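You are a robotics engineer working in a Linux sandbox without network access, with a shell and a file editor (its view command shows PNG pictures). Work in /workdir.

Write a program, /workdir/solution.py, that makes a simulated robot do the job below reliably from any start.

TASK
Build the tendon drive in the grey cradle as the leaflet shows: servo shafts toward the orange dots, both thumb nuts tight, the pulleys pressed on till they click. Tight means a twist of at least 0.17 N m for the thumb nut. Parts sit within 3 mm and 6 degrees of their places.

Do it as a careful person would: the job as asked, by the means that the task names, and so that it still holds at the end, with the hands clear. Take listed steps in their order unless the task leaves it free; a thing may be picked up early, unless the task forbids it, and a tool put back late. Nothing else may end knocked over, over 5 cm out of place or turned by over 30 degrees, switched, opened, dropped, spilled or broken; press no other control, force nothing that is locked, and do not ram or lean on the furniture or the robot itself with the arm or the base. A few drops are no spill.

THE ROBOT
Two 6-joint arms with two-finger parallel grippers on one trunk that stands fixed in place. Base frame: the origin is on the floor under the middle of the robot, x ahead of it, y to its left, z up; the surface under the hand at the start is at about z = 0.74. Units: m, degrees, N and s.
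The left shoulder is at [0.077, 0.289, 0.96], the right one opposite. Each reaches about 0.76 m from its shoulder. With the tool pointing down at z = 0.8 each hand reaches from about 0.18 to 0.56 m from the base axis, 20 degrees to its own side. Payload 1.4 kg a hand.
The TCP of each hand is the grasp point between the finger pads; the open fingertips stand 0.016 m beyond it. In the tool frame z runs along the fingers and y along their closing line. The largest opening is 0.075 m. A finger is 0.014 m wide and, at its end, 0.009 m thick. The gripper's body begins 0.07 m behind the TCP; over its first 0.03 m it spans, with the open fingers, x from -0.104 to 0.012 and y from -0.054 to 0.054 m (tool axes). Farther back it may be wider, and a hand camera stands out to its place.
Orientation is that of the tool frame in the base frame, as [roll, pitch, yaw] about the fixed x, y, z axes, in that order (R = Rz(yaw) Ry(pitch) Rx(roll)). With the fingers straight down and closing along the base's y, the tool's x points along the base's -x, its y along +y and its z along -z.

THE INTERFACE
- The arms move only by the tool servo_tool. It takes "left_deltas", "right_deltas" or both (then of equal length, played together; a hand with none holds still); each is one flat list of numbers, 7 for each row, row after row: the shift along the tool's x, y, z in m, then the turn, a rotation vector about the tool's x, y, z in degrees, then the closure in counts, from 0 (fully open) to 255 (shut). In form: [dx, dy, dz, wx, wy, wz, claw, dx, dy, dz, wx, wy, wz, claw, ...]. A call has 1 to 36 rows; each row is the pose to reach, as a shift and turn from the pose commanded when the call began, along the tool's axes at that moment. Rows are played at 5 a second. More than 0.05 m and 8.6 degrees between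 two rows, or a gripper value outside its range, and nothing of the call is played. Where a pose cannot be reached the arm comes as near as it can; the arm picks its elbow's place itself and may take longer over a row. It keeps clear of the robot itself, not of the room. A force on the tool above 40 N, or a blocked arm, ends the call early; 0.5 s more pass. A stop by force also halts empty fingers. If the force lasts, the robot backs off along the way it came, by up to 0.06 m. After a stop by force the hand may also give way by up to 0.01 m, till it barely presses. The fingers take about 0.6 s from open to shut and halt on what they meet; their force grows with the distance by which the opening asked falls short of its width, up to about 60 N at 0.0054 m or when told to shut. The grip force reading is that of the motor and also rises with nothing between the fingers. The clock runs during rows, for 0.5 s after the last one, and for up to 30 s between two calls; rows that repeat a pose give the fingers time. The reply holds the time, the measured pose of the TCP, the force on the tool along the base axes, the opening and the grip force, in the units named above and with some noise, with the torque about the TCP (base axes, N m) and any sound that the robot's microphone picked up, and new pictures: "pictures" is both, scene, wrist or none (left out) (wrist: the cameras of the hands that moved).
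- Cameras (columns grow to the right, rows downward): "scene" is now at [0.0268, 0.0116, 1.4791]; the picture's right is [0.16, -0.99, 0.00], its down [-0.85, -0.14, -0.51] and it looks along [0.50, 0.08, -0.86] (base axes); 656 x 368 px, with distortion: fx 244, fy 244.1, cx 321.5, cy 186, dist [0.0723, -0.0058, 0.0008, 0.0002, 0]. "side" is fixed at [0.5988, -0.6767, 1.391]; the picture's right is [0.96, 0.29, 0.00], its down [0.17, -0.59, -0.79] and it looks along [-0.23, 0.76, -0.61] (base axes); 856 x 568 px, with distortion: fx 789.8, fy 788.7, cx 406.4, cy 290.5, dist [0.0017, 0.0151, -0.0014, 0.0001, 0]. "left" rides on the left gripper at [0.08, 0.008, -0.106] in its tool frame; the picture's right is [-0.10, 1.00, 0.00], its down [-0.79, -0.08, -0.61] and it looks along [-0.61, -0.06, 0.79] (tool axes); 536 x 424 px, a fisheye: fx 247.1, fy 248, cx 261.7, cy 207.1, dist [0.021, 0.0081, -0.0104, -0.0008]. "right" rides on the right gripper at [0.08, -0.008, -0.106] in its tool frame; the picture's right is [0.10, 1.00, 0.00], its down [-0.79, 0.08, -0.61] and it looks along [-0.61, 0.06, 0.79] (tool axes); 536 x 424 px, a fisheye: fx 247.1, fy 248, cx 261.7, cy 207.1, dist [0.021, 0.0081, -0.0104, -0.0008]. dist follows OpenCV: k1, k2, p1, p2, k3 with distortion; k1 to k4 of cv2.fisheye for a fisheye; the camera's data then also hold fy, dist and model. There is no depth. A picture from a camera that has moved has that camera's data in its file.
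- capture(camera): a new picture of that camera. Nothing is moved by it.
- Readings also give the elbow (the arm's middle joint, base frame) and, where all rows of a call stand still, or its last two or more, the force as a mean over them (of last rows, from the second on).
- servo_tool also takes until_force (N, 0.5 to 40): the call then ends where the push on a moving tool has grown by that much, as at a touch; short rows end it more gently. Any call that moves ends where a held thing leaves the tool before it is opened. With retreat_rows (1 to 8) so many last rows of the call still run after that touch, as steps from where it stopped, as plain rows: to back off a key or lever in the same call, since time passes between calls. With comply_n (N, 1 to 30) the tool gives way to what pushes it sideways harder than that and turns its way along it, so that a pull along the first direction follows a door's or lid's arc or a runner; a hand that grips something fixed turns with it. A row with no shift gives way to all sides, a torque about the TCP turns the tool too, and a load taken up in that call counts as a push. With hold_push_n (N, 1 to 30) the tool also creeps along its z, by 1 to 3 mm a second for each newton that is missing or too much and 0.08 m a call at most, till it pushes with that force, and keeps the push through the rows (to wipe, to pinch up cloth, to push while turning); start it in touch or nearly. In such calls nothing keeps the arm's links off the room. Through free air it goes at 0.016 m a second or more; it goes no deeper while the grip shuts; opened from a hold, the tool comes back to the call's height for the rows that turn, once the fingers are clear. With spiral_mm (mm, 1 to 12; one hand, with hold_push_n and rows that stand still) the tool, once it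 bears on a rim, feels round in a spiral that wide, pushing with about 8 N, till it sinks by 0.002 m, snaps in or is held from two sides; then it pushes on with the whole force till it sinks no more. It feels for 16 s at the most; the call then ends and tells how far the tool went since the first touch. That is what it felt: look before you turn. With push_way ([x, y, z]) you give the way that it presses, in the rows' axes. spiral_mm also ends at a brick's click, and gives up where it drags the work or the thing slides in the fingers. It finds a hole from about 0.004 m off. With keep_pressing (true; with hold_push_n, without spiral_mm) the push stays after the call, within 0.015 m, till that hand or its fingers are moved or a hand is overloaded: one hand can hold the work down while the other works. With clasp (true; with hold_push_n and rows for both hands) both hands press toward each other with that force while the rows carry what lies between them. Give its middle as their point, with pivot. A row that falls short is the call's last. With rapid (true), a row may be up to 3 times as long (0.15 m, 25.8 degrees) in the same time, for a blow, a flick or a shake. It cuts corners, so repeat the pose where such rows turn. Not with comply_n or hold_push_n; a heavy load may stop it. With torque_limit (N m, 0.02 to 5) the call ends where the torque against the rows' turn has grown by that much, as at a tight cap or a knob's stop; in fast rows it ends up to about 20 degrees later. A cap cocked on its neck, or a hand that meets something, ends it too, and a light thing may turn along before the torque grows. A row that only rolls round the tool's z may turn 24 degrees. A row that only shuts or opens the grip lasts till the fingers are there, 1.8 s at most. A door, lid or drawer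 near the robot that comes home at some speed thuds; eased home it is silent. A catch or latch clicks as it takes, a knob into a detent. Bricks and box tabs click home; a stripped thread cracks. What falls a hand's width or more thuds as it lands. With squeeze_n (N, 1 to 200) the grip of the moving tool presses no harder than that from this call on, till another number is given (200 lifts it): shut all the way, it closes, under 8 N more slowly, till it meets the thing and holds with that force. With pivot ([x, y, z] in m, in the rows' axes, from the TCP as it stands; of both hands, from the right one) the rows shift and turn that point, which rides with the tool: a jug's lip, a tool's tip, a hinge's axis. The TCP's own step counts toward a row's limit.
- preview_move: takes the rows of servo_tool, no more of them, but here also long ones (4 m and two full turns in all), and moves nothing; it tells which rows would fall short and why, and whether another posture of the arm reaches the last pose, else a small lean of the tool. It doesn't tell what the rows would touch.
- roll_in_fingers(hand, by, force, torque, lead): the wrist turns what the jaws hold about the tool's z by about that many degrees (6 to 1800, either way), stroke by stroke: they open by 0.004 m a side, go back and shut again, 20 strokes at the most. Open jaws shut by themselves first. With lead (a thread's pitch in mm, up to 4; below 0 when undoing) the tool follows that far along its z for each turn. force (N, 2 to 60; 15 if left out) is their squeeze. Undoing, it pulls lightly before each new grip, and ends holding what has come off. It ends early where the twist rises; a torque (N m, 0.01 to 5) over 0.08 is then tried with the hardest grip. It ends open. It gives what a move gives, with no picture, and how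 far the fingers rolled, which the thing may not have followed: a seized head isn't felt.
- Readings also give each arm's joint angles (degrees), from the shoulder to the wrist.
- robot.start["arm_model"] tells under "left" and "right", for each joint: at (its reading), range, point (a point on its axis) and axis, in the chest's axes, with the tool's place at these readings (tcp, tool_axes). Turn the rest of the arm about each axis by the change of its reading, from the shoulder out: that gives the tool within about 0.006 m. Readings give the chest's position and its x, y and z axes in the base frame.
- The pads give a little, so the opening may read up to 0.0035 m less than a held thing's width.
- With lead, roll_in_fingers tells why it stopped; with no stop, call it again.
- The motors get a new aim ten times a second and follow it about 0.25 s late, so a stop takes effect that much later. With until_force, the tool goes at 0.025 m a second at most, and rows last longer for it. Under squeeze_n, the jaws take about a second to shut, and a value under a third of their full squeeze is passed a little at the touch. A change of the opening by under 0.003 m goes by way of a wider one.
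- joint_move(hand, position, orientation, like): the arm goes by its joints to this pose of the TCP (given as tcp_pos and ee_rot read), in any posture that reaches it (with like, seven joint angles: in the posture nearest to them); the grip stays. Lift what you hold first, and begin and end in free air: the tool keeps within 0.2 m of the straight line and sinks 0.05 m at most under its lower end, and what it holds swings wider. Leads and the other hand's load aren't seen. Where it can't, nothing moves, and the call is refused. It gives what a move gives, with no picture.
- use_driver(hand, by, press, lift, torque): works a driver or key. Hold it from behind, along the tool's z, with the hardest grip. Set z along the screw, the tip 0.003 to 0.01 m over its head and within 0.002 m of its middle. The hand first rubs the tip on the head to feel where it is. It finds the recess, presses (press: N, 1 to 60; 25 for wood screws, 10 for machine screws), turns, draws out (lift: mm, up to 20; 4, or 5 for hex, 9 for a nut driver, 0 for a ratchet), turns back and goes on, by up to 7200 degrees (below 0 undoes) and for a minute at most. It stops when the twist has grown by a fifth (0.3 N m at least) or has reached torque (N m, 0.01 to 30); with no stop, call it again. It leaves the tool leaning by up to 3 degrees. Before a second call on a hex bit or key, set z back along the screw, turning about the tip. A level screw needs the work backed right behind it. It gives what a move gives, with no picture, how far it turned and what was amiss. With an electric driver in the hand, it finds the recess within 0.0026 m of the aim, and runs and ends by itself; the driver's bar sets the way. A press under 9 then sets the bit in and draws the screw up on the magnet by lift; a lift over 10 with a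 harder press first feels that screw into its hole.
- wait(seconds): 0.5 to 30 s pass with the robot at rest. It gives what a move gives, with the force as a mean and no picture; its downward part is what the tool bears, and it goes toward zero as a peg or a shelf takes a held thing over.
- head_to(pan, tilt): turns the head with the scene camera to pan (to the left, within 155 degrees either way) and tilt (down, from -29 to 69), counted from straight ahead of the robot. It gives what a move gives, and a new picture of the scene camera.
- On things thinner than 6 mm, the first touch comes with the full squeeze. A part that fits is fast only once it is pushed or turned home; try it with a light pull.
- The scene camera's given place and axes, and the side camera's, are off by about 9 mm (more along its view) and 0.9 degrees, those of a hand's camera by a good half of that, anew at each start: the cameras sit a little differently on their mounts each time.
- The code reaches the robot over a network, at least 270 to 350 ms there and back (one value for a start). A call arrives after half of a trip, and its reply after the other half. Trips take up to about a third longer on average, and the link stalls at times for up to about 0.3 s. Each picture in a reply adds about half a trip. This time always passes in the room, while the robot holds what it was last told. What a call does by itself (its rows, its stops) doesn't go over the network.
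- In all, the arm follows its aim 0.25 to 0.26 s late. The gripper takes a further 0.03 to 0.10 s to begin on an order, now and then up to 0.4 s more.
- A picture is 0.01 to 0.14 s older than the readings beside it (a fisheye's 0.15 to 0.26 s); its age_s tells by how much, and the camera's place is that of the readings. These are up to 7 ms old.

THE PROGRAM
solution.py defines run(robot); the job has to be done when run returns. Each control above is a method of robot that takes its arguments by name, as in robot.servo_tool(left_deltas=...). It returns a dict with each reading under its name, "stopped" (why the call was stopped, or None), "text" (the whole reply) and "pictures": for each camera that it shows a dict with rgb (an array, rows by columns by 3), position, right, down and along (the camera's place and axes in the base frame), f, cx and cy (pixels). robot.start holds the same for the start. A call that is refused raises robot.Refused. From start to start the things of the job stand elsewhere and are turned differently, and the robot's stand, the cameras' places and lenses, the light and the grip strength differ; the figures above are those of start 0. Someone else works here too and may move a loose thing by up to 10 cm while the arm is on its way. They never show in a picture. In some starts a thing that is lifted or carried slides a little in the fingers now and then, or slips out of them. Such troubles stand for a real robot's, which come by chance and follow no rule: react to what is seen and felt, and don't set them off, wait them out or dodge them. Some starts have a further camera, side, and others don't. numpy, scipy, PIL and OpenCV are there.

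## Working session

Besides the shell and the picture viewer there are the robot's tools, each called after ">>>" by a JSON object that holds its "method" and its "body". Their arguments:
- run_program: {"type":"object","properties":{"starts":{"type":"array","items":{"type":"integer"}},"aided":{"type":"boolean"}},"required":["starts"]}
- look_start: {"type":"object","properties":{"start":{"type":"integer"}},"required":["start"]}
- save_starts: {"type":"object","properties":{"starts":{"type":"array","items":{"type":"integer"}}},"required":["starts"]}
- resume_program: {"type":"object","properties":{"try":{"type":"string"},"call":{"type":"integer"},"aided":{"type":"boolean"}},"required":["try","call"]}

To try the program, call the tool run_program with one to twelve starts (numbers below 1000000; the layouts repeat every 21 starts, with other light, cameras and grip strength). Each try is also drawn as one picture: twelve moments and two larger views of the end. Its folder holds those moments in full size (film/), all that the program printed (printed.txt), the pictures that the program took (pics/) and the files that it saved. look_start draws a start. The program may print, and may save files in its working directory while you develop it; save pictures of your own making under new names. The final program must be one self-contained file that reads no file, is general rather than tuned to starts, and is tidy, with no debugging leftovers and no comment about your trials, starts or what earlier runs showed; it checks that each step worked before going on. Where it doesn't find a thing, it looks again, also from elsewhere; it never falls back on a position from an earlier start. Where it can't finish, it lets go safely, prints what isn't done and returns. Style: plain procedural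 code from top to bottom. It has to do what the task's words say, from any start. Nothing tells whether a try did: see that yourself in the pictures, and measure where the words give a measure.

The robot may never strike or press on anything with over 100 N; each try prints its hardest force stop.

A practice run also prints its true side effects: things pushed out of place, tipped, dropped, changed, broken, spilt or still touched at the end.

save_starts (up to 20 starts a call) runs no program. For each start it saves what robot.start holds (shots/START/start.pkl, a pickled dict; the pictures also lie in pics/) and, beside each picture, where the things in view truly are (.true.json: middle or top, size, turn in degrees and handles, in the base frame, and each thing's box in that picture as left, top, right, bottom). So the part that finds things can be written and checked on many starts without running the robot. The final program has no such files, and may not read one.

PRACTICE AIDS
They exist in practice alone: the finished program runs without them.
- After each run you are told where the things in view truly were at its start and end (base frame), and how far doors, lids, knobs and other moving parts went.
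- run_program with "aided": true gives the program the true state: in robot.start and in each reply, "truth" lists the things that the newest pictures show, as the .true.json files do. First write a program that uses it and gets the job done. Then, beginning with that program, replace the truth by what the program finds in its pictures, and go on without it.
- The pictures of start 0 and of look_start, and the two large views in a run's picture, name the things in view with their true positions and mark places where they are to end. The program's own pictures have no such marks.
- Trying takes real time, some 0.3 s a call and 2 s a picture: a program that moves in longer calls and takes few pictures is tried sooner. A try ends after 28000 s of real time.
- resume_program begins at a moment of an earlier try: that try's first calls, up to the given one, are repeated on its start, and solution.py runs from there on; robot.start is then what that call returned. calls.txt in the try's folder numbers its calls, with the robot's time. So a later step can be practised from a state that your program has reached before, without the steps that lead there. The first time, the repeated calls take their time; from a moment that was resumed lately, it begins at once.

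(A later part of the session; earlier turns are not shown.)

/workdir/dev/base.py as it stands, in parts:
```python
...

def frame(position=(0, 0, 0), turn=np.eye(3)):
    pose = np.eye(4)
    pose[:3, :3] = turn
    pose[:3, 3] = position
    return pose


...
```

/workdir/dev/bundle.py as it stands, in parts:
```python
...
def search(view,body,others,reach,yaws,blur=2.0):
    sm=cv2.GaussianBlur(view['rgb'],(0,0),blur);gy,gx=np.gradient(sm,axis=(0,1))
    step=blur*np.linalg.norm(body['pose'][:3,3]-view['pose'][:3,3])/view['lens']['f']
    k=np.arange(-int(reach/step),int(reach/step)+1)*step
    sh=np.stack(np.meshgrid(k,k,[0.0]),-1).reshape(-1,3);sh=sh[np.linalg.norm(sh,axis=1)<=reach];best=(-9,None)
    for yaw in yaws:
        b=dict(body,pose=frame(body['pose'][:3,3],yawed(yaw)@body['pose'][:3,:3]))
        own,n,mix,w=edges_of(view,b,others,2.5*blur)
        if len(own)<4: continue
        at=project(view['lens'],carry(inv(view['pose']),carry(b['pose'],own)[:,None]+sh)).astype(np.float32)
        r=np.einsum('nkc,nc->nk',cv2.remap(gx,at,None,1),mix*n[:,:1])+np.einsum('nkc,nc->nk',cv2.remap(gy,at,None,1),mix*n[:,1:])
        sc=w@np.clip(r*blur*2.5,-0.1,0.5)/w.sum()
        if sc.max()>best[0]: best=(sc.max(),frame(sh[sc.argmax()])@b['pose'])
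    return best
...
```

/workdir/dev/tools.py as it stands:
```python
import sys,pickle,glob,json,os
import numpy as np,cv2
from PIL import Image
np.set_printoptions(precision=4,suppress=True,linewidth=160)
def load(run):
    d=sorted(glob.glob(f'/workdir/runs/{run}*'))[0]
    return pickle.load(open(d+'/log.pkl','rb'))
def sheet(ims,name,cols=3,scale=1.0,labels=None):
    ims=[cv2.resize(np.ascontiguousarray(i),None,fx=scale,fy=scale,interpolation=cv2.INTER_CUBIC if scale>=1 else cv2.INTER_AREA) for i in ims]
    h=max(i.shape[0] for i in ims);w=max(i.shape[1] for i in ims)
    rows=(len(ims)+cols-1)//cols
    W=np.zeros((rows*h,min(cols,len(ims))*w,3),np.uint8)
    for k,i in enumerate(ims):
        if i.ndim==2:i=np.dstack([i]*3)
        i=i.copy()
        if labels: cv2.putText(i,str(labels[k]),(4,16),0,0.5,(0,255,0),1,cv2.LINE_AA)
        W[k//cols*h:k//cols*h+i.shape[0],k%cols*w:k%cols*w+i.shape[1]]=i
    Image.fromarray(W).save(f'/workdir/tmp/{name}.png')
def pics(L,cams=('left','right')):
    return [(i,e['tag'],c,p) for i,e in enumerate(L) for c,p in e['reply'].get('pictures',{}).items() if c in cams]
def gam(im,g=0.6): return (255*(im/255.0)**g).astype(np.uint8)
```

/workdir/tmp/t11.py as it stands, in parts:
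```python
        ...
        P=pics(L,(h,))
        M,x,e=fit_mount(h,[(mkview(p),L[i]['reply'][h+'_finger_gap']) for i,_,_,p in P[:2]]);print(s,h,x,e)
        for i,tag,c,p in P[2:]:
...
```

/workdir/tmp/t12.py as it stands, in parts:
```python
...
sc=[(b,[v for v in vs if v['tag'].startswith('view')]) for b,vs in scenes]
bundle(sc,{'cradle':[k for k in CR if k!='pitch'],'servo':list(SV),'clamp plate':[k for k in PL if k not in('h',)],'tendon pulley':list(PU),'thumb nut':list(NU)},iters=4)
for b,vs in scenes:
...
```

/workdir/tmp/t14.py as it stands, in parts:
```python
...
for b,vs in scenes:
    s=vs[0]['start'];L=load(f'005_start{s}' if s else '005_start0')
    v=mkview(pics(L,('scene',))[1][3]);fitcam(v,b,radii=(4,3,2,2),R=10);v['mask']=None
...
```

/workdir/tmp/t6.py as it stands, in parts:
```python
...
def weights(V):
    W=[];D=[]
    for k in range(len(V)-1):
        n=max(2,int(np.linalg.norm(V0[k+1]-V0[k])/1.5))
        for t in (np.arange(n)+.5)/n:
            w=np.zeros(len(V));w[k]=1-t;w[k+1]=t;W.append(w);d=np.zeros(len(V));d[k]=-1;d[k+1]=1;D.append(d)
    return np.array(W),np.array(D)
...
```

View /workdir/tmp/a.png

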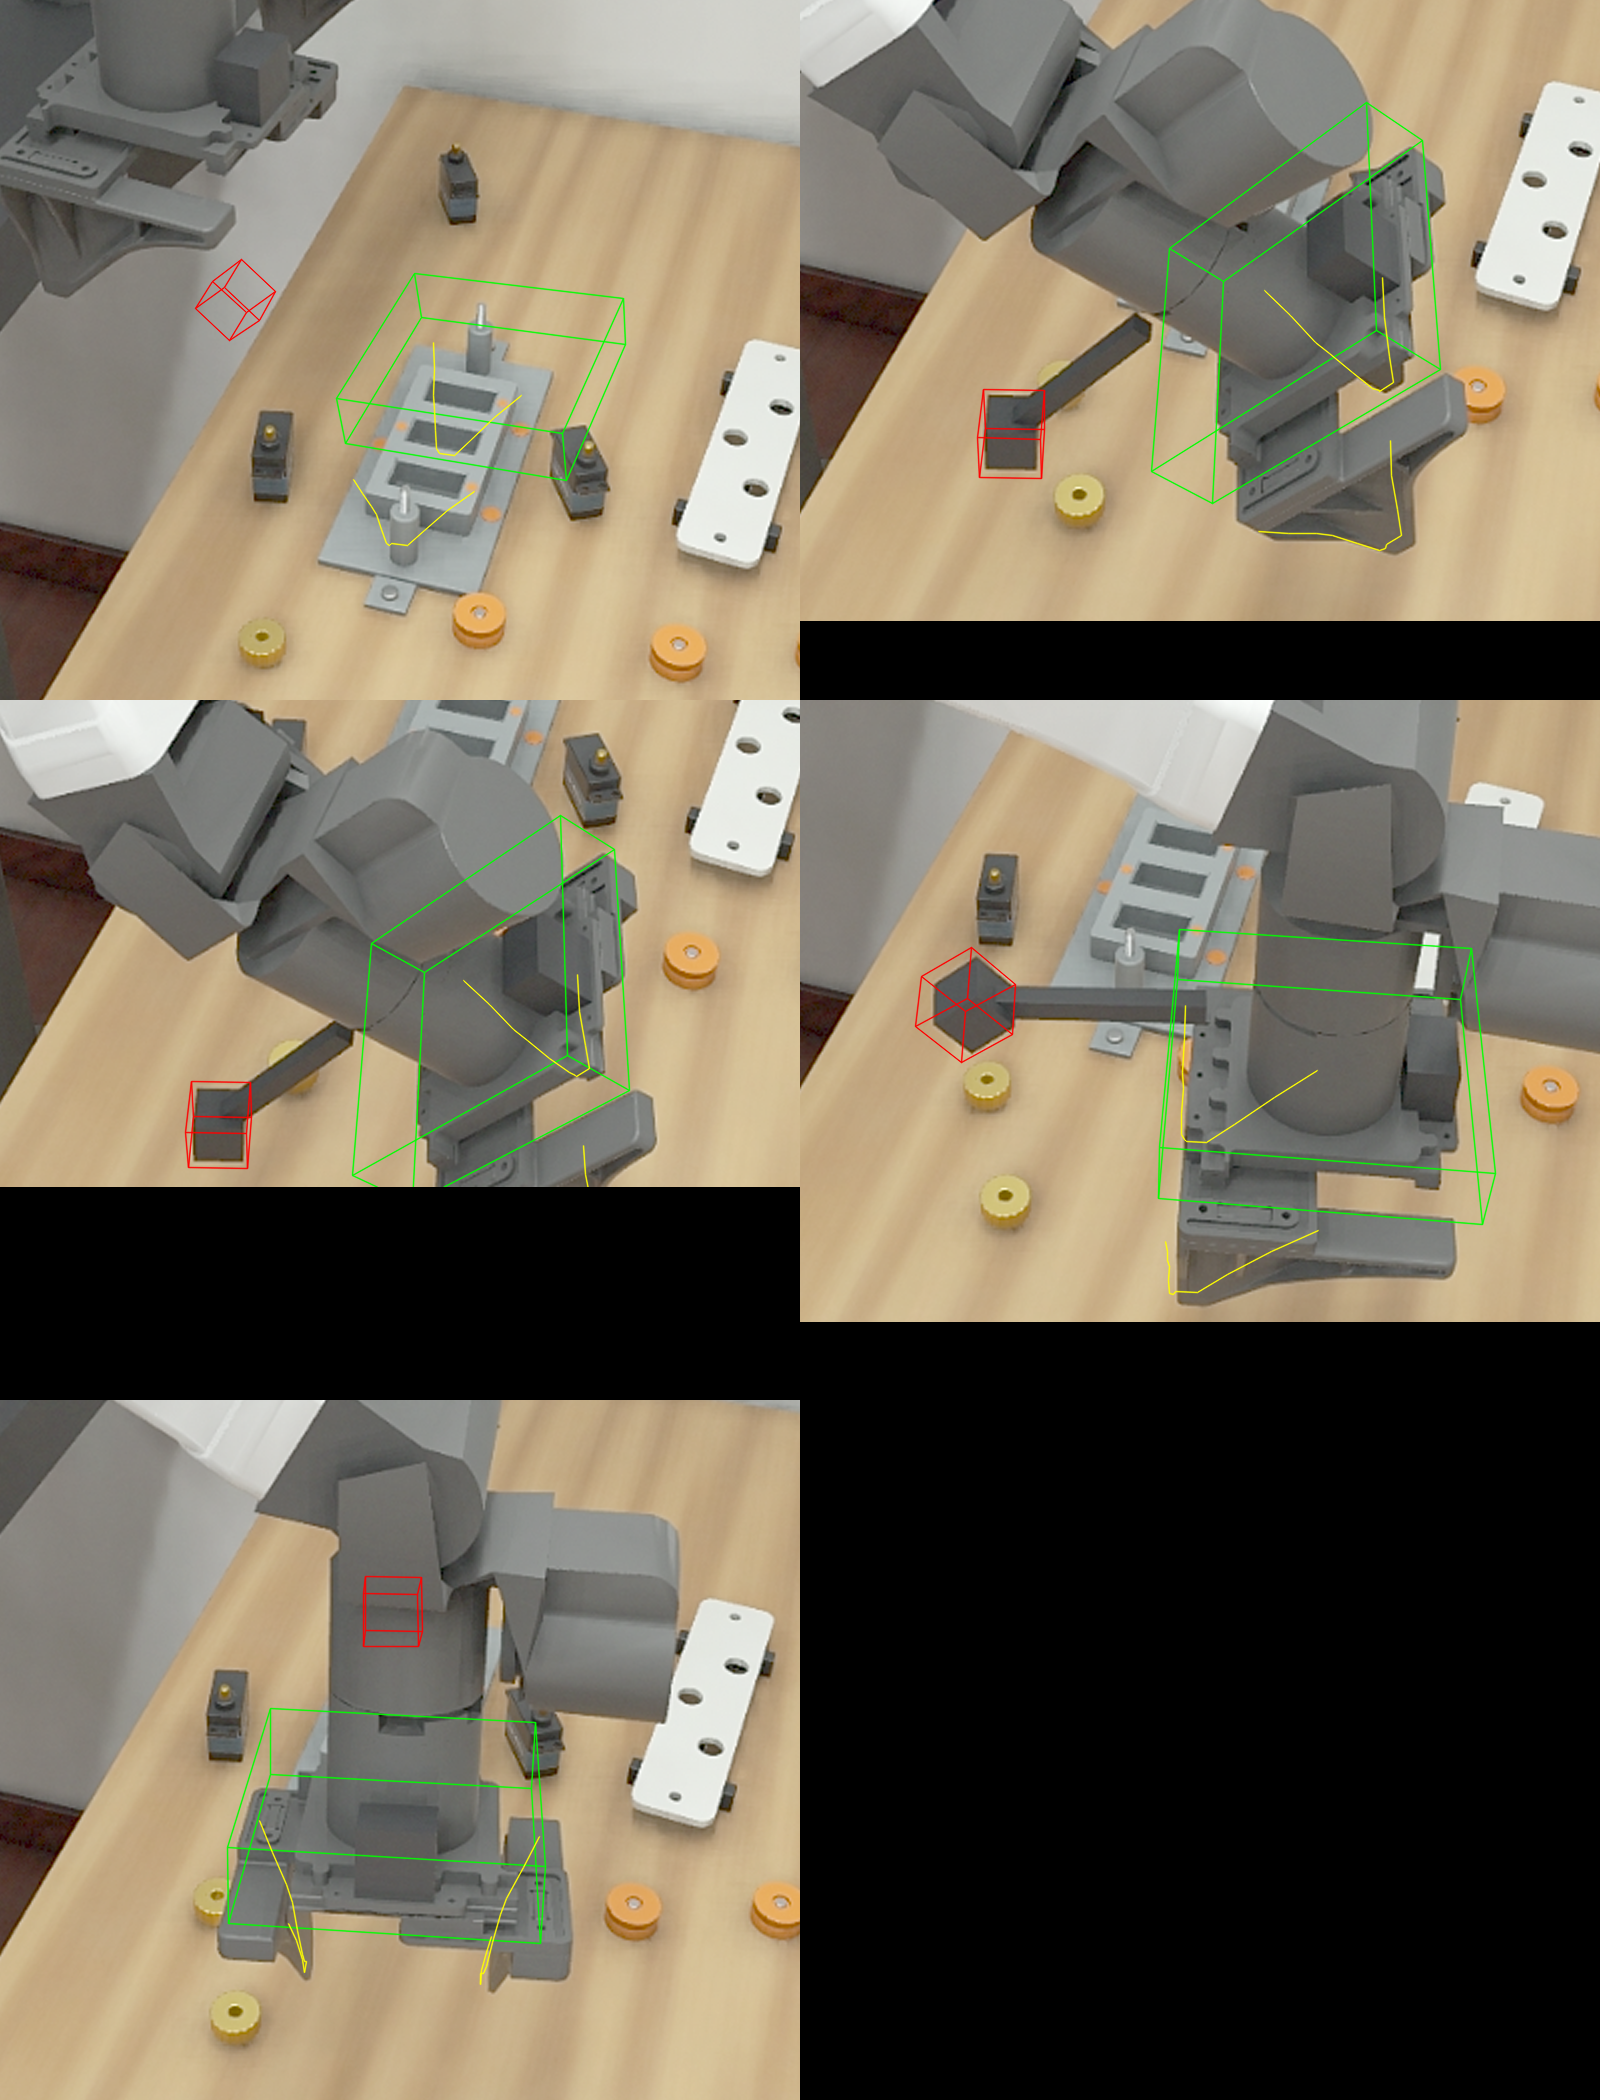

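```bash
mkdir -p /workdir/dev/src; cd /workdir/dev/src; cat > 1_geometry.py <<'EOF'
"""Builds the tendon drive in its cradle: three servos, the clamp plate, two thumb nuts, three pulleys.

The head camera finds the parts. The hand cameras measure them by fitting their shapes to the edges in the
picture, and the same fits of the cradle tell how far the arms' joints lie from their readings.
Lengths are in m and angles in degrees; shapes are given in mm.
"""
import itertools

import cv2
import numpy as np
from scipy.optimize import least_squares
from scipy.ndimage import distance_transform_edt
from scipy.spatial import ConvexHull
from scipy.spatial.transform import Rotation

TABLE = 0.74
UP = np.array([0.0, 0.0, 1.0])
SIDE = {"left": 1.0, "right": -1.0}


# ---------------------------------------------------------------- poses and the arms' geometry

def rot(vector):
    return cv2.Rodrigues(np.asarray(vector, float))[0]


def rotvec(pose):
    return Rotation.from_matrix(pose[..., :3, :3]).as_rotvec()


def frame(position=(0, 0, 0), turn=np.eye(3)):
    pose = np.eye(4)
    pose[:3, :3] = turn
    pose[:3, 3] = position
    return pose


def inv(pose):
    return np.linalg.inv(pose)


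def carry(pose, points):
    return np.asarray(points) @ pose[:3, :3].T + pose[:3, 3]


def yawed(degrees):
    return rot(UP * np.radians(degrees))


def yaw_of(pose):
    return np.degrees(np.arctan2(pose[1, 0], pose[0, 0]))


def raised(pose, height):
    return frame(UP * height) @ pose


def spun(pose, point, degrees):
    """The pose turned about the upright line through a point."""
    return frame(point, yawed(degrees)) @ frame(-np.asarray(point)) @ pose


def apart(one, other):
    """The distance and the angle between two poses."""
    return np.linalg.norm(one[:3, 3] - other[:3, 3]), np.degrees(np.linalg.norm(rotvec(inv(one) @ other)))


def between(one, other, share):
    return frame(one[:3, 3] + share * (other - one)[:3, 3], one[:3, :3] @ rot(share * rotvec(inv(one) @ other)))


def tool_turn(heading, tilt, roll=0.0):
    """Fingers down, the camera behind them as seen along heading, the tips leaning ahead by tilt."""
    return yawed(heading) @ rot([np.radians(roll), 0, 0]) @ rot([0, -np.radians(tilt), 0]) @ np.diag([-1.0, 1.0, -1.0])


def shoulder_of(hand):
    return np.array([0.06, 0.3 * SIDE[hand], 0.96])


UPPER_ARM, FOREARM, ELBOW_STRAIGHT = 0.264, 0.25224, 13.76
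LOW = np.array([-100.0, -85.0, ELBOW_STRAIGHT + 7, -85.0, 12.0, -115.0])
HIGH = np.array([100.0, 115.0, 165.0, 85.5, 168.0, 115.0])


def joints_for(hand, pose):
    """The six joint angles for a tool pose, or for a stack of them; out of reach, the elbow comes out straight."""
    side, x, z = SIDE[hand], pose[..., :3, 0], pose[..., :3, 2]
    wrist = pose[..., :3, 3] - 0.044 * x - 0.1663 * z - shoulder_of(hand)
    swing = np.arctan2(wrist[..., 1], wrist[..., 0])
    out = np.stack([np.cos(swing), np.sin(swing), 0 * swing], -1)
    across = np.cross(UP, out)
    ahead = np.cross(z, across)
    ahead /= np.linalg.norm(ahead, axis=-1, keepdims=True) + 1e-12
    bend = wrist - 0.074 * np.cross(across, ahead)
    far, high = (bend * out).sum(-1) - 0.02, bend[..., 2]
    elbow = np.arccos(np.clip((far ** 2 + high ** 2 - UPPER_ARM ** 2 - FOREARM ** 2) / (2 * UPPER_ARM * FOREARM), -1, 1))
    shoulder = np.arctan2(far, high) - np.arctan2(FOREARM * np.sin(elbow), UPPER_ARM + FOREARM * np.cos(elbow))
    elbow = elbow + np.radians(ELBOW_STRAIGHT)
    pitch = np.arctan2(-ahead[..., 2], (ahead * out).sum(-1)) - shoulder - elbow + np.pi
    lean = np.pi / 2 + side * np.arcsin(np.clip((z * across).sum(-1), -1, 1))
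    roll = side * np.arctan2((np.cross(ahead, x) * z).sum(-1), -(ahead * x).sum(-1))
    return np.degrees(np.stack([-side * swing, shoulder, elbow, pitch, lean, roll], -1))


def pose_at(hand, joints):
    side = SIDE[hand]
    swing, shoulder, elbow, pitch, lean, roll = np.radians(joints)
    out = np.array([np.cos(swing), -side * np.sin(swing), 0.0])
    across = np.array([-out[1], out[0], 0.0])
    fore, level = shoulder + elbow - np.radians(ELBOW_STRAIGHT), shoulder + elbow + pitch - np.pi
    bend = 0.02 * out + UPPER_ARM * (np.sin(shoulder) * out + np.cos(shoulder) * UP) + FOREARM * (np.sin(fore) * out + np.cos(fore) * UP)
    ahead, down = np.cos(level) * out - np.sin(level) * UP, -np.sin(level) * out - np.cos(level) * UP
    z = np.sin(lean) * down - side * np.cos(lean) * across
    x = side * np.sin(roll) * np.cross(z, ahead) - np.cos(roll) * ahead
    return frame(shoulder_of(hand) + bend + 0.074 * down + 0.044 * x + 0.1663 * z, np.column_stack([x, np.cross(z, x), z]))

EOF
cat > 2_shapes.py <<'EOF'

# ---------------------------------------------------------------- the things' shapes

WOOD, GREY, ORANGE, WHITE, BLACK, BRASS, STEEL = range(7)
TINTS = np.array([[[165, 120, 70], [165, 120, 70]], [[50, 53, 53], [113, 118, 116]], [[95, 35, 8], [205, 105, 42]],
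                  [[120, 115, 100], [220, 220, 212]], [[28, 26, 23], [42, 42, 41]], [[110, 65, 12], [200, 175, 75]],
                  [[130, 130, 128], [190, 190, 188]]], float)  # for each paint: upright faces, level faces


def box(x, y, z, paint=BLACK, holes=(), corner=0.0):
    """A box between the given bounds; edges are left out within `corner` of its upright edges."""
    return {"lo": np.array([min(x), min(y), z[0]]) / 1e3, "hi": np.array([max(x), max(y), z[1]]) / 1e3,
            "round": False, "paint": paint, "holes": holes, "corner": corner / 1e3}


def rod(x, y, radius, z, paint=BLACK, holes=()):
    return dict(box((x - radius, x + radius), (y - radius, y + radius), z, paint, holes), round=True)


POCKETS = ((1, -38), (-1, 0), (1, 38))  # the end of the pocket that has the dot, and the pocket's place
STUDS = (-85, 85)
SHAPES = {
    "cradle": [box((-45.6, 45.6), (-99.6, 99.6), (CR['sk'], CR['bh']), GREY),
               box((-31, 31), (-59.9, 59.9), (CR['bh'], CR['kh']), GREY, [box((-20.3, 20.3), (y - 10.3, y + 10.3), (6, 40)) for _, y in POCKETS], 3)],
}
EOF
cd /workdir; cat > dev/shapes_param.py <<'EOF'
def make_shapes(k,p):
    if k=='cradle':
        return ([box((-p['bw'],p['bw']),(-p['bl'],p['bl']),(p['sk'],p['bh']),GREY),
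            box((-p['kw'],p['kw']),(-p['kl'],p['kl']),(p['bh'],p['kh']),GREY,[box((-p['pl'],p['pl']),(y-p['pw'],y+p['pw']),(6,40)) for _,y in POCKETS],3)]
            +[box((-20.3,20.3),(y-10.3,y+10.3),(6,6.5)) for _,y in POCKETS]
            +[box((-p['tw'],p['tw']),(s*p['bl'],s*p['tl']),(p['tk'],p['th']),GREY) for s in (-1,1)]
            +[rod(0,y,p['postr'],(p['bh'],p['posth']),GREY) for y in STUDS]+[rod(0,y,p['studr'],(p['posth'],p['studh']),STEEL) for y in STUDS]
            +[rod(e*p['d1x'],y,p['d1r'],(p['bh'],p['bh']+0.3),ORANGE) for e,y in POCKETS]+[rod(e*p['d2x'],y,p['d2r'],(p['kh'],p['kh']+0.3),ORANGE) for e,y in POCKETS])
    if k=='servo':
        return [box((-p['l'],p['l']),(-p['w'],p['w']),(p['sk'],p['h'])),box((-p['el'],p['el']),(-p['ew'],p['ew']),(p['e0'],p['e1'])),
            rod(10,0,p['br'],(p['h'],p['bh'])),rod(10,0,p['sr'],(p['bh'],p['sh']),BRASS)]
    if k=='plate':
        return [box((-p['w'],p['w']),(-p['l'],p['l']),(p['sk'],p['h']),WHITE,[rod(e*10,y,p['hr'],(-1,9)) for e,y in POCKETS]+[rod(0,y,p['sr'],(-1,9)) for y in STUDS],7)]
    if k=='pulley':
        return [rod(0,0,p['r'],(p['sk'],p['h']),ORANGE)]
    if k=='nut':
        return [rod(0,0,p['r'],(p['sk'],p['h']),BRASS,[rod(0,0,p['hr'],(-1,20))])]
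    if k=='rest':
        return [box((-p['w'],p['w']),(s*p['y0'],s*p['y1']),(p['sk'],p['h'])) for s in (-1,1)]
PAR={'cradle':dict(sk=2,tk=1,pl=20.3,pw=10.25,bw=45.6,bl=99.6,bh=6.1,kw=31,kl=59.8,kh=23.9,tw=11.9,tl=121.9,th=3.8,postr=7.6,posth=42.1,studr=2.1,studh=59.4,d1x=38.5,d1r=5.6,d2x=26.25,d2r=3.0),
'servo':dict(sk=1,l=19.5,w=9.8,h=37.3,el=27,ew=9.05,e0=27.9,e1=29.8,br=6.3,bh=42.3,sr=2.5,sh=49.6),
'plate':dict(sk=0,w=23.2,l=98.2,h=5.0,hr=7.1,sr=3.0),'pulley':dict(sk=1.5,r=14.1,h=14),'nut':dict(sk=2,r=12.8,h=13.3,hr=2.7),'rest':dict(w=30,y0=55,y1=67,sk=1,h=14)}
EOF
cat > dev/src/2_shapes.py <<'EOF'

# ---------------------------------------------------------------- the things' shapes

WOOD, GREY, ORANGE, WHITE, BLACK, BRASS, STEEL = range(7)
TINTS = np.array([[[165, 120, 70], [165, 120, 70]], [[50, 53, 53], [113, 118, 116]], [[95, 35, 8], [205, 105, 42]],
                  [[120, 115, 100], [220, 220, 212]], [[28, 26, 23], [42, 42, 41]], [[110, 65, 12], [200, 175, 75]],
                  [[130, 130, 128], [190, 190, 188]]], float)  # for each paint: upright faces, level faces


def box(x, y, z, paint=BLACK, holes=(), corner=0.0):
    """A box between the given bounds; edges are left out within `corner` of its upright edges."""
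    return {"lo": np.array([min(x), min(y), z[0]]) / 1e3, "hi": np.array([max(x), max(y), z[1]]) / 1e3,
            "round": False, "paint": paint, "holes": holes, "corner": corner / 1e3}


def rod(x, y, radius, z, paint=BLACK, holes=()):
    return dict(box((x - radius, x + radius), (y - radius, y + radius), z, paint, holes), round=True)


POCKETS = ((1, -38), (-1, 0), (1, 38))  # for each pocket: the end that has the dots, and its place along the cradle
STUDS = (-85, 85)
#SHAPES#

def thing_at(kind, pose):
    return {"kind": kind, "pose": pose}


def span(shape, eye, rays):
    """Where the rays enter and leave a shape, and the axes of the faces that they cross there."""
    a, b = (shape["lo"] - eye) / rays, (shape["hi"] - eye) / rays
    near, far = np.minimum(a, b), np.maximum(a, b)
    if shape["round"]:
        off = eye[:2] - (shape["lo"][:2] + shape["hi"][:2]) / 2
        flat, toward = (rays[:, :2] ** 2).sum(1), rays[:, :2] @ off
        square = toward ** 2 - flat * (off @ off - (shape["hi"][0] - shape["lo"][0]) ** 2 / 4)
        root = np.sqrt(np.maximum(square, 0))
        near[:, :2] = ((-toward - root) / flat)[:, None]
        far[:, :2] = np.where(square > 0, (root - toward) / flat, -1.0)[:, None]
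    return near.max(1), far.min(1), near.argmax(1), far.argmin(1)


BOUNDS = {kind: {"lo": np.min([shape["lo"] for shape in shapes], 0), "hi": np.max([shape["hi"] for shape in shapes], 0), "round": False}
          for kind, shapes in SHAPES.items()}


def cast(things, eye, rays):
    """The depth and the tint's number of what each ray meets first; the table lies behind all."""
    depth, tint = np.full(len(rays), 9.0), np.full(len(rays), 2 * WOOD)
    for thing in things:
        pose = thing["pose"]
        origin, ways = (eye - pose[:3, 3]) @ pose[:3, :3], rays @ pose[:3, :3] + 1e-12
        enter, leave, _, _ = span(BOUNDS[thing["kind"]], origin, ways)
        some = np.flatnonzero((enter < leave) & (leave > 0))
        for shape in SHAPES[thing["kind"]] if len(some) else ():
            enter, leave, axis, _ = span(shape, origin, ways[some])
            for hole in shape["holes"]:
                begin, end, _, wall = span(hole, origin, ways[some])
                through = (begin <= enter) & (enter < end)
                enter, axis = np.where(through, end, enter), np.where(through, wall, axis)
            hit = (enter < leave) & (enter > 0) & (enter < depth[some])
            depth[some[hit]], tint[some[hit]] = enter[hit], 2 * shape["paint"] + (axis[hit] == np.abs(pose[2, :3]).argmax())
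    return depth, tint


def outline(shapes, eye, step):
    """Points on the shapes' edges and on their outlines as seen from eye, with the edges' directions."""
    points, ways, lines = [], [], []
    for solid in shapes:
        for shape in (solid, *solid["holes"]):
            lo, hi = shape["lo"], shape["hi"]
            levels = max(lo[2], solid["lo"][2]), min(hi[2], solid["hi"][2])
            if shape["round"]:
                middle, radius = (lo + hi) / 2, (hi[0] - lo[0]) / 2
                angles = np.linspace(0, 2 * np.pi, max(10, int(2 * np.pi * radius / step)), endpoint=False)
                for z in levels if levels[1] - levels[0] > 0.0006 else levels[1:]:
                    points.append(np.column_stack([middle[0] + radius * np.cos(angles), middle[1] + radius * np.sin(angles), 0 * angles + z]))
                    ways.append(np.column_stack([-np.sin(angles), np.cos(angles), 0 * angles]))
                off = eye[:2] - middle[:2]
                spread = np.arccos(min(1.0, radius / (np.linalg.norm(off) + 1e-9)))
                posts = [middle[:2] + radius * np.array([np.cos(a), np.sin(a)]) for a in np.arctan2(off[1], off[0]) + np.array([-spread, spread])]
            else:
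                posts = [(lo[0], lo[1]), (hi[0], lo[1]), (hi[0], hi[1]), (lo[0], hi[1])]
                lines += [((*posts[k - 1], z), (*posts[k], z), shape["corner"] + 0.0005) for z in levels for k in range(4)]
            if shape is solid and shape["corner"] < 0.001:
                lines += [((*post, levels[0]), (*post, levels[1]), 0.0003) for post in posts]
    for begin, end, margin in lines:
        way = np.subtract(end, begin)
        length = np.linalg.norm(way)
        count = int((length - 2 * margin) / step)
        if count > 0:
            points.append(begin + (margin + (np.arange(count)[:, None] + 0.5) / count * (length - 2 * margin)) * way / length)
            ways.append(np.tile(way / length, (count, 1)))
    return np.vstack(points), np.vstack(ways)

EOF
cat > dev/src/3_vision.py <<'EOF'

# ---------------------------------------------------------------- pictures

FINGER_OUTLINE = np.array([[8.7, 20.8, -49.8], [8.2, 15.2, -35], [8.2, 9, -20.1], [7.5, 6.6, -12.2], [7.8, 4, 1.7], [7.6, 2, 13.7], [6, 1, 16],
                           [5.2, -0.1, 15.4], [-3.7, -0.2, 14.9], [-15.3, -0.5, 0.7], [-31.6, 0.4, -18.7], [-48.4, 1.6, -36.5]]) / 1e3


def contrast_table():
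    """For each pair of tints, the mix of red, green and blue that rises by one from the first to the second and heeds shade little."""
    tints = TINTS.reshape(-1, 3)
    table = np.zeros((len(tints), len(tints), 3))
    for (a, one), (b, other) in itertools.product(enumerate(tints), repeat=2):
        if np.linalg.norm(other - one) > 50:
            mix = np.linalg.solve(300 * np.eye(3) + 0.06 * (np.outer(one, one) + np.outer(other, other)), other - one)
            table[a, b] = mix / (mix @ (other - one))
    return table


CONTRAST = contrast_table()


def view_of(picture):
    """A picture with its colours balanced on the wood of the table, each pixel's paint, the lens and the camera's pose."""
    rgb = picture["rgb"].astype(np.float32)
    red, green, blue = rgb.transpose(2, 0, 1)
    wood = (red > 1.15 * green) & (red < 1.75 * green) & (green > 1.2 * blue) & (red > 70)
    if wood.sum() > 500:
        rgb *= TINTS[WOOD, 1] / np.median(rgb[wood], 0)
    red, green, blue = cv2.GaussianBlur(rgb, (0, 0), 0.7).transpose(2, 0, 1)
    total = red + green + blue + 15
    warm, ruddy = (red - blue) / total, (red + blue - 2 * green) / total
    paint = np.select([(warm > 0.3) & (ruddy > np.where(total > 280, 0.03, 0.08)),
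                       (warm > 0.07) & (ruddy < -0.08) | (warm > 0.34) & (total > 100),
                       total < 190, (warm < 0.13) & (total > 500), warm < 0.13], [ORANGE, BRASS, BLACK, WHITE, GREY], WOOD)
    clear = np.zeros(paint.shape, np.uint8)
    clear[4:-4, 4:-4] = 1
    if picture["model"] == "fisheye":
        rows, columns = np.indices(paint.shape)
        clear[np.hypot(columns - picture["cx"], rows - picture["cy"]) > 1.04 * picture["f"]] = 0
    axes = Rotation.from_matrix(np.column_stack([picture["right"], picture["down"], picture["along"]])).as_matrix()
    return {"rgb": rgb, "paint": paint.astype(np.uint8), "clear": clear, "pose": frame(picture["position"], axes),
            "lens": {key: picture[key] for key in ("f", "fy", "cx", "cy", "dist", "model")}}


def project(view, points):
    """The pixels of points."""
    lens, k = view["lens"], view["lens"]["dist"]
    x, y, z = np.moveaxis((points - view["pose"][:3, 3]) @ view["pose"][:3, :3], -1, 0)
    if lens["model"] == "fisheye":
        off = np.hypot(x, y) + 1e-12
        angle = np.arctan2(off, z)
        square = np.minimum(angle * angle, 1.7)
        scale = angle * (1 + square * (k[0] + square * (k[1] + square * (k[2] + square * k[3])))) / off
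        u, v = x * scale, y * scale
    else:
        x, y = x / np.maximum(z, 0.01), y / np.maximum(z, 0.01)
        square = np.minimum(x * x + y * y, 4.0)
        scale = 1 + square * (k[0] + square * (k[1] + square * k[4]))
        u = x * scale + 2 * k[2] * x * y + k[3] * (square + 2 * x * x)
        v = y * scale + k[2] * (square + 2 * y * y) + 2 * k[3] * x * y
    return np.stack([lens["f"] * u + lens["cx"], lens["fy"] * v + lens["cy"]], -1)


def pixels_at(image, spots):
    """What an image holds at the nearest pixels; zero outside it."""
    column, row = np.moveaxis(np.rint(spots).astype(int), -1, 0)
    inside = (row >= 0) & (row < image.shape[0]) & (column >= 0) & (column < image.shape[1])
    return image[row * inside, column * inside] * inside


def hide_fingers(view, mount, gap):
    """Marks the pixels that the camera's own gripper covers."""
    one = np.vstack([[[9, 28, -62], [9, 27, -52]], FINGER_OUTLINE * 1e3]) / 1e3 + [0, gap / 2, 0]
    rim = project(dict(view, pose=mount), np.vstack([one, one[::-1] * [1, -1, 1]]))
    rows = view["clear"].shape[0]
    cover = cv2.fillPoly(np.zeros_like(view["clear"]), [np.rint(np.vstack([rim, [rim[-1, 0], rows], [rim[0, 0], rows]])).astype(np.int32)], 1)
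    view["clear"] = view["clear"] * (1 - cv2.dilate(cover, np.ones((7, 7), np.uint8)))


# ---------------------------------------------------------------- fitting shapes to a picture

def edges_of(view, thing, others, pixels=3.0):
    """The edges of a thing that the camera should see: their points on the thing, normals in the picture, colour mixes and weights."""
    eye, pose, f = view["pose"][:3, 3], thing["pose"], view["lens"]["f"]
    own_eye = carry(inv(pose), eye)
    own, ways = outline(SHAPES[thing["kind"]], own_eye, pixels * np.linalg.norm(own_eye) / f)
    keep = pixels_at(view["clear"], project(view, carry(pose, own))) > 0
    own, points, ways = own[keep], carry(pose, own[keep]), ways[keep] @ pose[:3, :3].T
    spot, reach = project(view, points), np.linalg.norm(points - eye, axis=1)
    rays = (points - eye) / reach[:, None]
    aside = np.cross(rays, ways)
    slant = np.linalg.norm(aside, axis=1)
    aside /= slant[:, None] + 1e-9
    along = project(view, points + 1e-4 * ways) - spot
    normal = along[:, ::-1] * [1, -1] / (np.linalg.norm(along, axis=1)[:, None] + 1e-12)
    normal *= np.sign(((project(view, points + 1e-4 * aside) - spot) * normal).sum(1))[:, None]
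    fan = np.concatenate([rays + aside * k / f for k in (0, -0.4, 0.4, -2.5, 2.5)])
    depth, tint = (found.reshape(5, -1) for found in cast([thing] + [other for other in others if other is not thing], eye, fan))
    mix = CONTRAST[tint[1], tint[2]]
    weight = np.where((tint[1] == tint[3]) & (tint[2] == tint[4]), 1.0, 0.3) * np.where(tint[1] // 2 == tint[2] // 2, 0.6, 1.0)
    keep = (depth[0] > reach - 0.0006) & (slant > 0.25) & (depth[1:3].min(0) < reach + 0.004) & mix.any(1)
    return own[keep], normal[keep], mix[keep], weight[keep]


def find_edges(view, spot, normal, mix, radius):
    """How far along its normal each edge really lies, in pixels, and how clear it is there, from 0 to 1."""
    steps = np.arange(-radius - 1.5, radius + 1.6, 0.5)
    profile = 0
    for slide in (-1.0, 0.0, 1.0):
        at = (spot + slide * normal[:, ::-1] * [1, -1])[:, None] + steps[:, None] * normal[:, None]
        profile = profile + cv2.remap(view["rgb"], at.astype(np.float32), None, cv2.INTER_LINEAR, borderMode=cv2.BORDER_REPLICATE) / 3
    level = np.einsum("nkc,nc->nk", profile, mix)
    rise = (level[:, 4:] + level[:, 3:-1] - level[:, 1:-3] - level[:, :-4]) / 2
    left, middle, right, steps = rise[:, :-2], rise[:, 1:-1], rise[:, 2:], steps[3:-3]
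    peaks = np.where((middle >= left) & (middle > right) & (middle > 0), middle, 0)
    best = np.arange(len(spot)), (np.minimum(peaks, 0.5) * np.exp(-0.8 * (steps / radius) ** 2)).argmax(1)
    between_steps = np.clip((right[best] - left[best]) / (2 * middle[best] - left[best] - right[best] + 1e-9), -1, 1)
    return steps[best[1]] + 0.25 * between_steps, np.clip(peaks[best] / 0.22, 0, 1) ** 2


def slopes(view, points, normal, about):
    """How each edge moves along its normal in the picture as its point is shifted along and turned round the axes of a frame."""
    spot = project(view, points)
    pull = np.column_stack([((project(view, points + 1e-5 * axis) - spot) * normal).sum(1) / 1e-5 for axis in about[:3, :3].T])
    return np.hstack([pull, np.cross(carry(inv(about), points), pull)])


def fit(view, group, others, about, spread, radii=(5, 3, 2, 2)):
    """Moves a group of things as one till its edges lie on the picture's. It is expected to stay within `spread`
    (three shifts in mm, three turns) along the axes of the frame `about`. Gives the move and the share of edges met."""
    stiffness = np.diag(1 / np.concatenate([np.array(spread[:3]) / 1e3, np.radians(spread[3:])]) ** 2)
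    step, move, share = np.zeros(6), np.eye(4), 0.0
    for radius in radii:
        moved = [dict(thing, pose=move @ thing["pose"]) for thing in group]
        scene = moved + [other for other in others if not any(other is thing for thing in group)]
        edges = [edges_of(view, thing, scene) for thing in moved]
        points = np.vstack([carry(thing["pose"], edge[0]) for thing, edge in zip(moved, edges)])
        normal, mix, weight = (np.concatenate([edge[k] for edge in edges]) for k in (1, 2, 3))
        if len(points) < 6:
            return move, 0.0
        off, clarity = find_edges(view, project(view, points), normal, mix, radius)
        slope, change = slopes(view, points, normal, about), np.zeros(6)
        for _ in range(5):
            trust = 2 * weight * clarity / (1 + (4 * (off - slope @ change) / radius) ** 2)
            change = np.linalg.solve(slope.T @ (slope * trust[:, None]) + stiffness, slope.T @ (trust * off) - stiffness @ step)
        step = step + change
        move = about @ frame(step[:3], rot(step[3:])) @ inv(about)
        share = (weight * clarity * (np.abs(off - slope @ change) < 1.0)).sum() / weight.sum()
    return move, share


def search(view, thing, others, reach, yaws, blur):
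    """Slides and turns a thing about the table; gives the pose where its edges answer the picture best."""
    if blur not in view:
        view[blur] = np.gradient(cv2.GaussianBlur(view["rgb"], (0, 0), blur), axis=(1, 0))
    step = blur * np.linalg.norm(thing["pose"][:3, 3] - view["pose"][:3, 3]) / view["lens"]["f"]
    steps = np.arange(-int(reach / step), int(reach / step) + 1) * step
    shifts = np.array([(x, y, 0) for x in steps for y in steps if np.hypot(x, y) <= reach])
    others, best = [other for other in others if other is not thing], (-9.0, thing["pose"])
    for yaw in yaws:
        pose = spun(thing["pose"], thing["pose"][:3, 3], yaw)
        own, normal, mix, weight = edges_of(view, dict(thing, pose=pose), others, 2 * blur)
        if len(own) > 3:
            at = project(view, carry(pose, own)[:, None] + shifts).astype(np.float32)
            rise = sum(np.einsum("nkc,nc->nk", cv2.remap(slope, at, None, cv2.INTER_LINEAR), mix * normal[:, [k]]) for k, slope in enumerate(view[blur]))
            score = weight @ np.clip(2.5 * blur * rise, -0.1, 0.6) / weight.sum()
            if score.max() > best[0]:
                best = score.max(), frame(shifts[score.argmax()]) @ pose
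    return best[1]


def find_mount(mount, views):
    """Where a hand's camera sits on its tool, from the outline of the fingers in its pictures."""
    counts = np.maximum(2, np.linalg.norm(np.diff(FINGER_OUTLINE, axis=0), axis=1) // 0.0015).astype(int)
    ways = np.repeat(np.diff(FINGER_OUTLINE, axis=0), counts, 0)
    outer = np.repeat(FINGER_OUTLINE[:-1], counts, 0) + ways * np.concatenate([(np.arange(n) + 0.5) / n for n in counts])[:, None]
    stiffness, step = np.diag(1 / np.array([0.003, 0.003, 0.005, 0.005, 0.005, 0.005]) ** 2), np.zeros(6)
    for radius in (25, 20, 12, 8, 5, 4, 3, 2, 2):
        matrix, pull = stiffness.copy(), -stiffness @ step
        for view, side in itertools.product(views, (-1, 1)):
            view = dict(view, pose=mount @ frame(step[:3], rot(step[3:])))
            points = (outer + [0, view["gap"] / 2, 0]) * [1, side, 1]
            spot = project(view, points)
            along = project(view, points + 1e-3 * ways * [1, side, 1]) - spot
            normal = along[:, ::-1] * [-side, side] / np.linalg.norm(along, axis=1)[:, None]
            off, clarity = find_edges(view, spot, normal, np.tile(CONTRAST[2 * BLACK, 2 * WOOD], (len(spot), 1)), radius)
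            slope, trust = -slopes(view, points, normal, view["pose"]), 0.3 * clarity / (1 + (3 * off / radius) ** 2)
            matrix += slope.T @ (slope * trust[:, None])
            pull += slope.T @ (trust * off)
        step = step + np.linalg.solve(matrix, pull)
    return mount @ frame(step[:3], rot(step[3:]))

EOF
cat > dev/lib.py <<'EOF'
from tools import *
import time
def source(upto=9):
    out=''
    for f in sorted(glob.glob('/workdir/dev/src/*.py')):
        if int(os.path.basename(f)[0])<=upto: out+=open(f).read()
    return out.replace('#SHAPES#',open('/workdir/dev/shapes_param.py').read()+'SHAPES={k:make_shapes(k,p) for k,p in PAR.items()}\n')
open('/workdir/tmp/_all.py','w').write(source())
exec(compile(source(),'/workdir/tmp/_all.py','exec'))
CP={0:(.436,0),1:(.486,.05),2:(.436,0),3:(.486,0),4:(.486,.05),5:(.436,0),6:(.385,.15),7:(.436,0),8:(.536,0),9:(.486,.05),10:(.436,.15),11:(.486,.15),12:(.486,0),13:(.385,.05),14:(.486,0),15:(.436,.05),16:(.486,0),17:(.436,.10),18:(.385,.10),19:(.385,.05),20:(.436,.10)}
NAMES={'servo':'servo','clamp plate':'plate','tendon pulley':'pulley','thumb nut':'nut','plate rest':'rest'}
def truth_things(s):
    seen={}
    for f in glob.glob(f'/workdir/shots/{s%21}/pics/*.true.json'):
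        for t in json.load(open(f))['things']: seen[(t['name'],tuple(t['centre']))]=t
    out=[thing_at('cradle',frame([*CP[s%21],0.74]))]
    for k in sorted(seen):
        t=seen[k]
        if t['name'] in NAMES:
            b=thing_at(NAMES[t['name']],frame([*t['centre'][:2],0.754 if t['name']=='clamp plate' else 0.74],yawed(t['yaw']+90)));b['true']=b['pose'].copy();out.append(b)
    return out
def overlay(view,things,others=(),scale=3,crop=None,g=0.7,pixels=2.5,at=None):
    im=cv2.resize(gam(np.clip(view['rgb'].astype(np.float32)*0.85,0,255),g),None,fx=scale,fy=scale,interpolation=cv2.INTER_CUBIC);allp=[]
    for b in things:
        own,n,mix,w=edges_of(view,b,list(things)+list(others),pixels)
        uv=project(view,carry(b['pose'],own));allp.append(uv)
        for (u,v),ww in zip((uv+0.5)*scale-0.5,w): cv2.circle(im,(int(u*16),int(v*16)),12,(0,255,0) if ww>0.9 else (0,160,255),-1,cv2.LINE_AA,4)
    if crop is not None:
        allp=np.vstack(allp);c=((allp.min(0)+allp.max(0))/2*scale).astype(int) if len(allp) else np.array([0,0])
        if at is not None: c=(project(view,np.asarray(at))*scale).astype(int)
        x=int(np.clip(c[0]-crop[0]//2,0,max(0,im.shape[1]-crop[0])));y=int(np.clip(c[1]-crop[1]//2,0,max(0,im.shape[0]-crop[1])))
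        im=im[y:y+crop[1],x:x+crop[0]]
    return im
EOF
cat > dev/bundle2.py <<'EOF'
from lib import *
from scipy.spatial import cKDTree
def bundle(scenes,free,iters=4,rad=2.5):
    names=[(k,n) for k in free for n in free[k]]
    for it in range(iters):
        Hs=np.zeros((len(names),)*2);gs=np.zeros(len(names));keep=[];tot=[]
        for bodies,views in scenes:
            n=len(names)+3*len(bodies)+6*len(views);H=np.zeros((n,n));g=np.zeros(n)
            for vi,v in enumerate(views):
                about=v['pose']@frame([0,0,0.13]);v['about']=about
                for bi,b in enumerate(bodies):
                    own,nn,mix,w=edges_of(v,b,bodies,3)
                    if len(own)<5: continue
                    pts=carry(b['pose'],own);d,st=find_edges(v,project(v,pts),nn,mix,rad);w=w*st/(1+(d/(rad/4))**2)
                    J=np.zeros((len(d),n))
                    o=len(names)+3*len(bodies)+6*vi;J[:,o:o+6]=-slopes(v,pts,nn,about)
                    Jb=slopes(v,pts,nn,b['pose']);o=len(names)+3*bi;J[:,o:o+3]=Jb[:,[0,1,5]]
                    eye=carry(inv(b['pose']),v['pose'][:3,3]);step=3*np.linalg.norm(eye)/v['lens']['f']
                    for pi,(k,nm) in enumerate(names):
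                        if k!=b['kind']: continue
                        p=PAR[k];o2,_=outline(make_shapes(k,dict(p,**{nm:p[nm]+0.001})),eye,step)
                        dd,ii=cKDTree(o2).query(own);dp=(o2[ii]-own)*(dd<1e-5)[:,None]/0.001
                        J[:,pi]=(Jb[:,:3]*dp).sum(1)
                    H+=J.T@(J*w[:,None]);g+=J.T@(w*d);tot.append([(w*d*d).sum(),w.sum()])
                o=len(names)+3*len(bodies)+6*vi;H[range(o,o+6),range(o,o+6)]+=1/np.r_[[0.02]*3,[0.1]*3]**2
            for bi,b in enumerate(bodies):
                o=len(names)+3*bi
                if 'true' in b:
                    e=inv(b['pose'])@b['true'];pw=np.array([1/0.0003**2,1/0.0003**2,1/0.02**2])*0.5
                    H[range(o,o+3),range(o,o+3)]+=pw;g[o:o+3]+=pw*np.r_[e[:2,3],rotvec(e)[2]]
                else: H[range(o,o+3),range(o,o+3)]+=1e2
            m=len(names);A=np.linalg.solve(H[m:,m:],np.c_[H[m:,:m],g[m:]])
            Hs+=H[:m,:m]-H[:m,m:]@A[:,:m];gs+=g[:m]-H[:m,m:]@A[:,m];keep.append(A)
        x=np.linalg.solve(Hs+np.eye(len(names))*0.3,gs) if names else np.zeros(0)
        for (k,nm),dx in zip(names,x): PAR[k][nm]+=dx
        for k in PAR:
            SHAPES[k]=make_shapes(k,PAR[k]);BOUNDS[k].update(lo=np.min([s['lo'] for s in SHAPES[k]],0),hi=np.max([s['hi'] for s in SHAPES[k]],0))
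        for (bodies,views),A in zip(scenes,keep):
            y=A[:,-1]-A[:,:-1]@x
            for bi,b in enumerate(bodies): b['pose']=b['pose']@frame([*y[3*bi:3*bi+2],0],rot([0,0,y[3*bi+2]]))
            for vi,v in enumerate(views): o=3*len(bodies)+6*vi;d=y[o:o+6];v['pose']=v['about']@frame(d[:3],rot(d[3:]))@inv(v['about'])@v['pose']
        t=np.sum(tot,0);print(it,np.sqrt(t[0]/t[1]),t[1])
    for k in free: print(k,{n:round(float(v),2) for n,v in PAR[k].items()})
def wrist_scenes():
    data=pickle.load(open('/workdir/tmp/poses.pkl','rb'));scenes=[]
    for vs in data:
        s=vs[0]['start'];L=load(f'005_start{s}' if s else '005_start0');views=[]
        for h in SIDE:
            for (i,tag,c,p),d in zip(pics(L,(h,))[2:],[d for d in vs if d['hand']==h]):
                if tag.startswith('view'):
                    v=view_of(p);hide_fingers(v,d['M'],L[i]['reply'][h+'_finger_gap']);v.update(d);views.append(v)
        scenes.append((truth_things(s),views))
    return scenes
EOF
cat > tmp/t16.py <<'EOF'
import sys;sys.path.insert(0,'/workdir/dev')
from bundle2 import *
sc=wrist_scenes()
for b,vs in sc:
    for v in vs: v['pose']=raised(v['pose'],0.0007)
bundle(sc,{'cradle':[k for k in PAR['cradle'] if k!='bh'],'servo':list(PAR['servo']),'plate':list(PAR['plate']),'pulley':list(PAR['pulley']),'nut':list(PAR['nut']),'rest':list(PAR['rest'])},iters=5)
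b,vs=sc[3];ims=[overlay(vs[k],b,scale=3)[:800,250:1450] for k in (1,)]
v=vs[1];pal=np.array([TINTS[k,1] for k in range(7)],np.uint8);ims.append(cv2.resize(pal[v['paint']]//(2-v['clear'][...,None]),None,fx=2,fy=2))
sheet(ims,'a',1)
EOF
rm tmp/b2.pkl tmp/b3.pkl; python3 tmp/t16.py
```

```text
0 0.43195103906542187 48352.04868917508
1 0.30882264732203907 57895.46821084091
2 0.29800656008159937 58812.77095546825
3 0.29717327378571823 59002.67725341905
4 0.2973395602748758 59129.313296445114
cradle {'sk': 1.14, 'tk': 0.75, 'pl': 20.79, 'pw': 10.69, 'bw': 45.71, 'bl': 99.59, 'bh': 6.1, 'kw': 30.93, 'kl': 59.73, 'kh': 23.8, 'tw': 11.7, 'tl': 121.75, 'th': 4.18, 'postr': 7.65, 'posth': 41.98, 'studr': 2.19, 'studh': 59.3, 'd1x': 38.43, 'd1r': 5.59, 'd2x': 26.26, 'd2r': 3.05}
servo {'sk': 1.2, 'l': 19.53, 'w': 9.69, 'h': 37.17, 'el': 26.98, 'ew': 9.07, 'e0': 27.8, 'e1': 29.68, 'br': 5.54, 'bh': 43.46, 'sr': 2.37, 'sh': 49.32}
plate {'sk': 0.98, 'w': 23.48, 'l': 98.33, 'h': 5.49, 'hr': 6.97, 'sr': 2.94}
pulley {'sk': 1.37, 'r': 14.06, 'h': 14.06}
nut {'sk': 0.37, 'r': 12.0, 'h': 13.2, 'hr': 2.95}
rest {'w': 29.71, 'y0': 57.57, 'y1': 66.47, 'sk': 1.13, 'h': 14.16}
```

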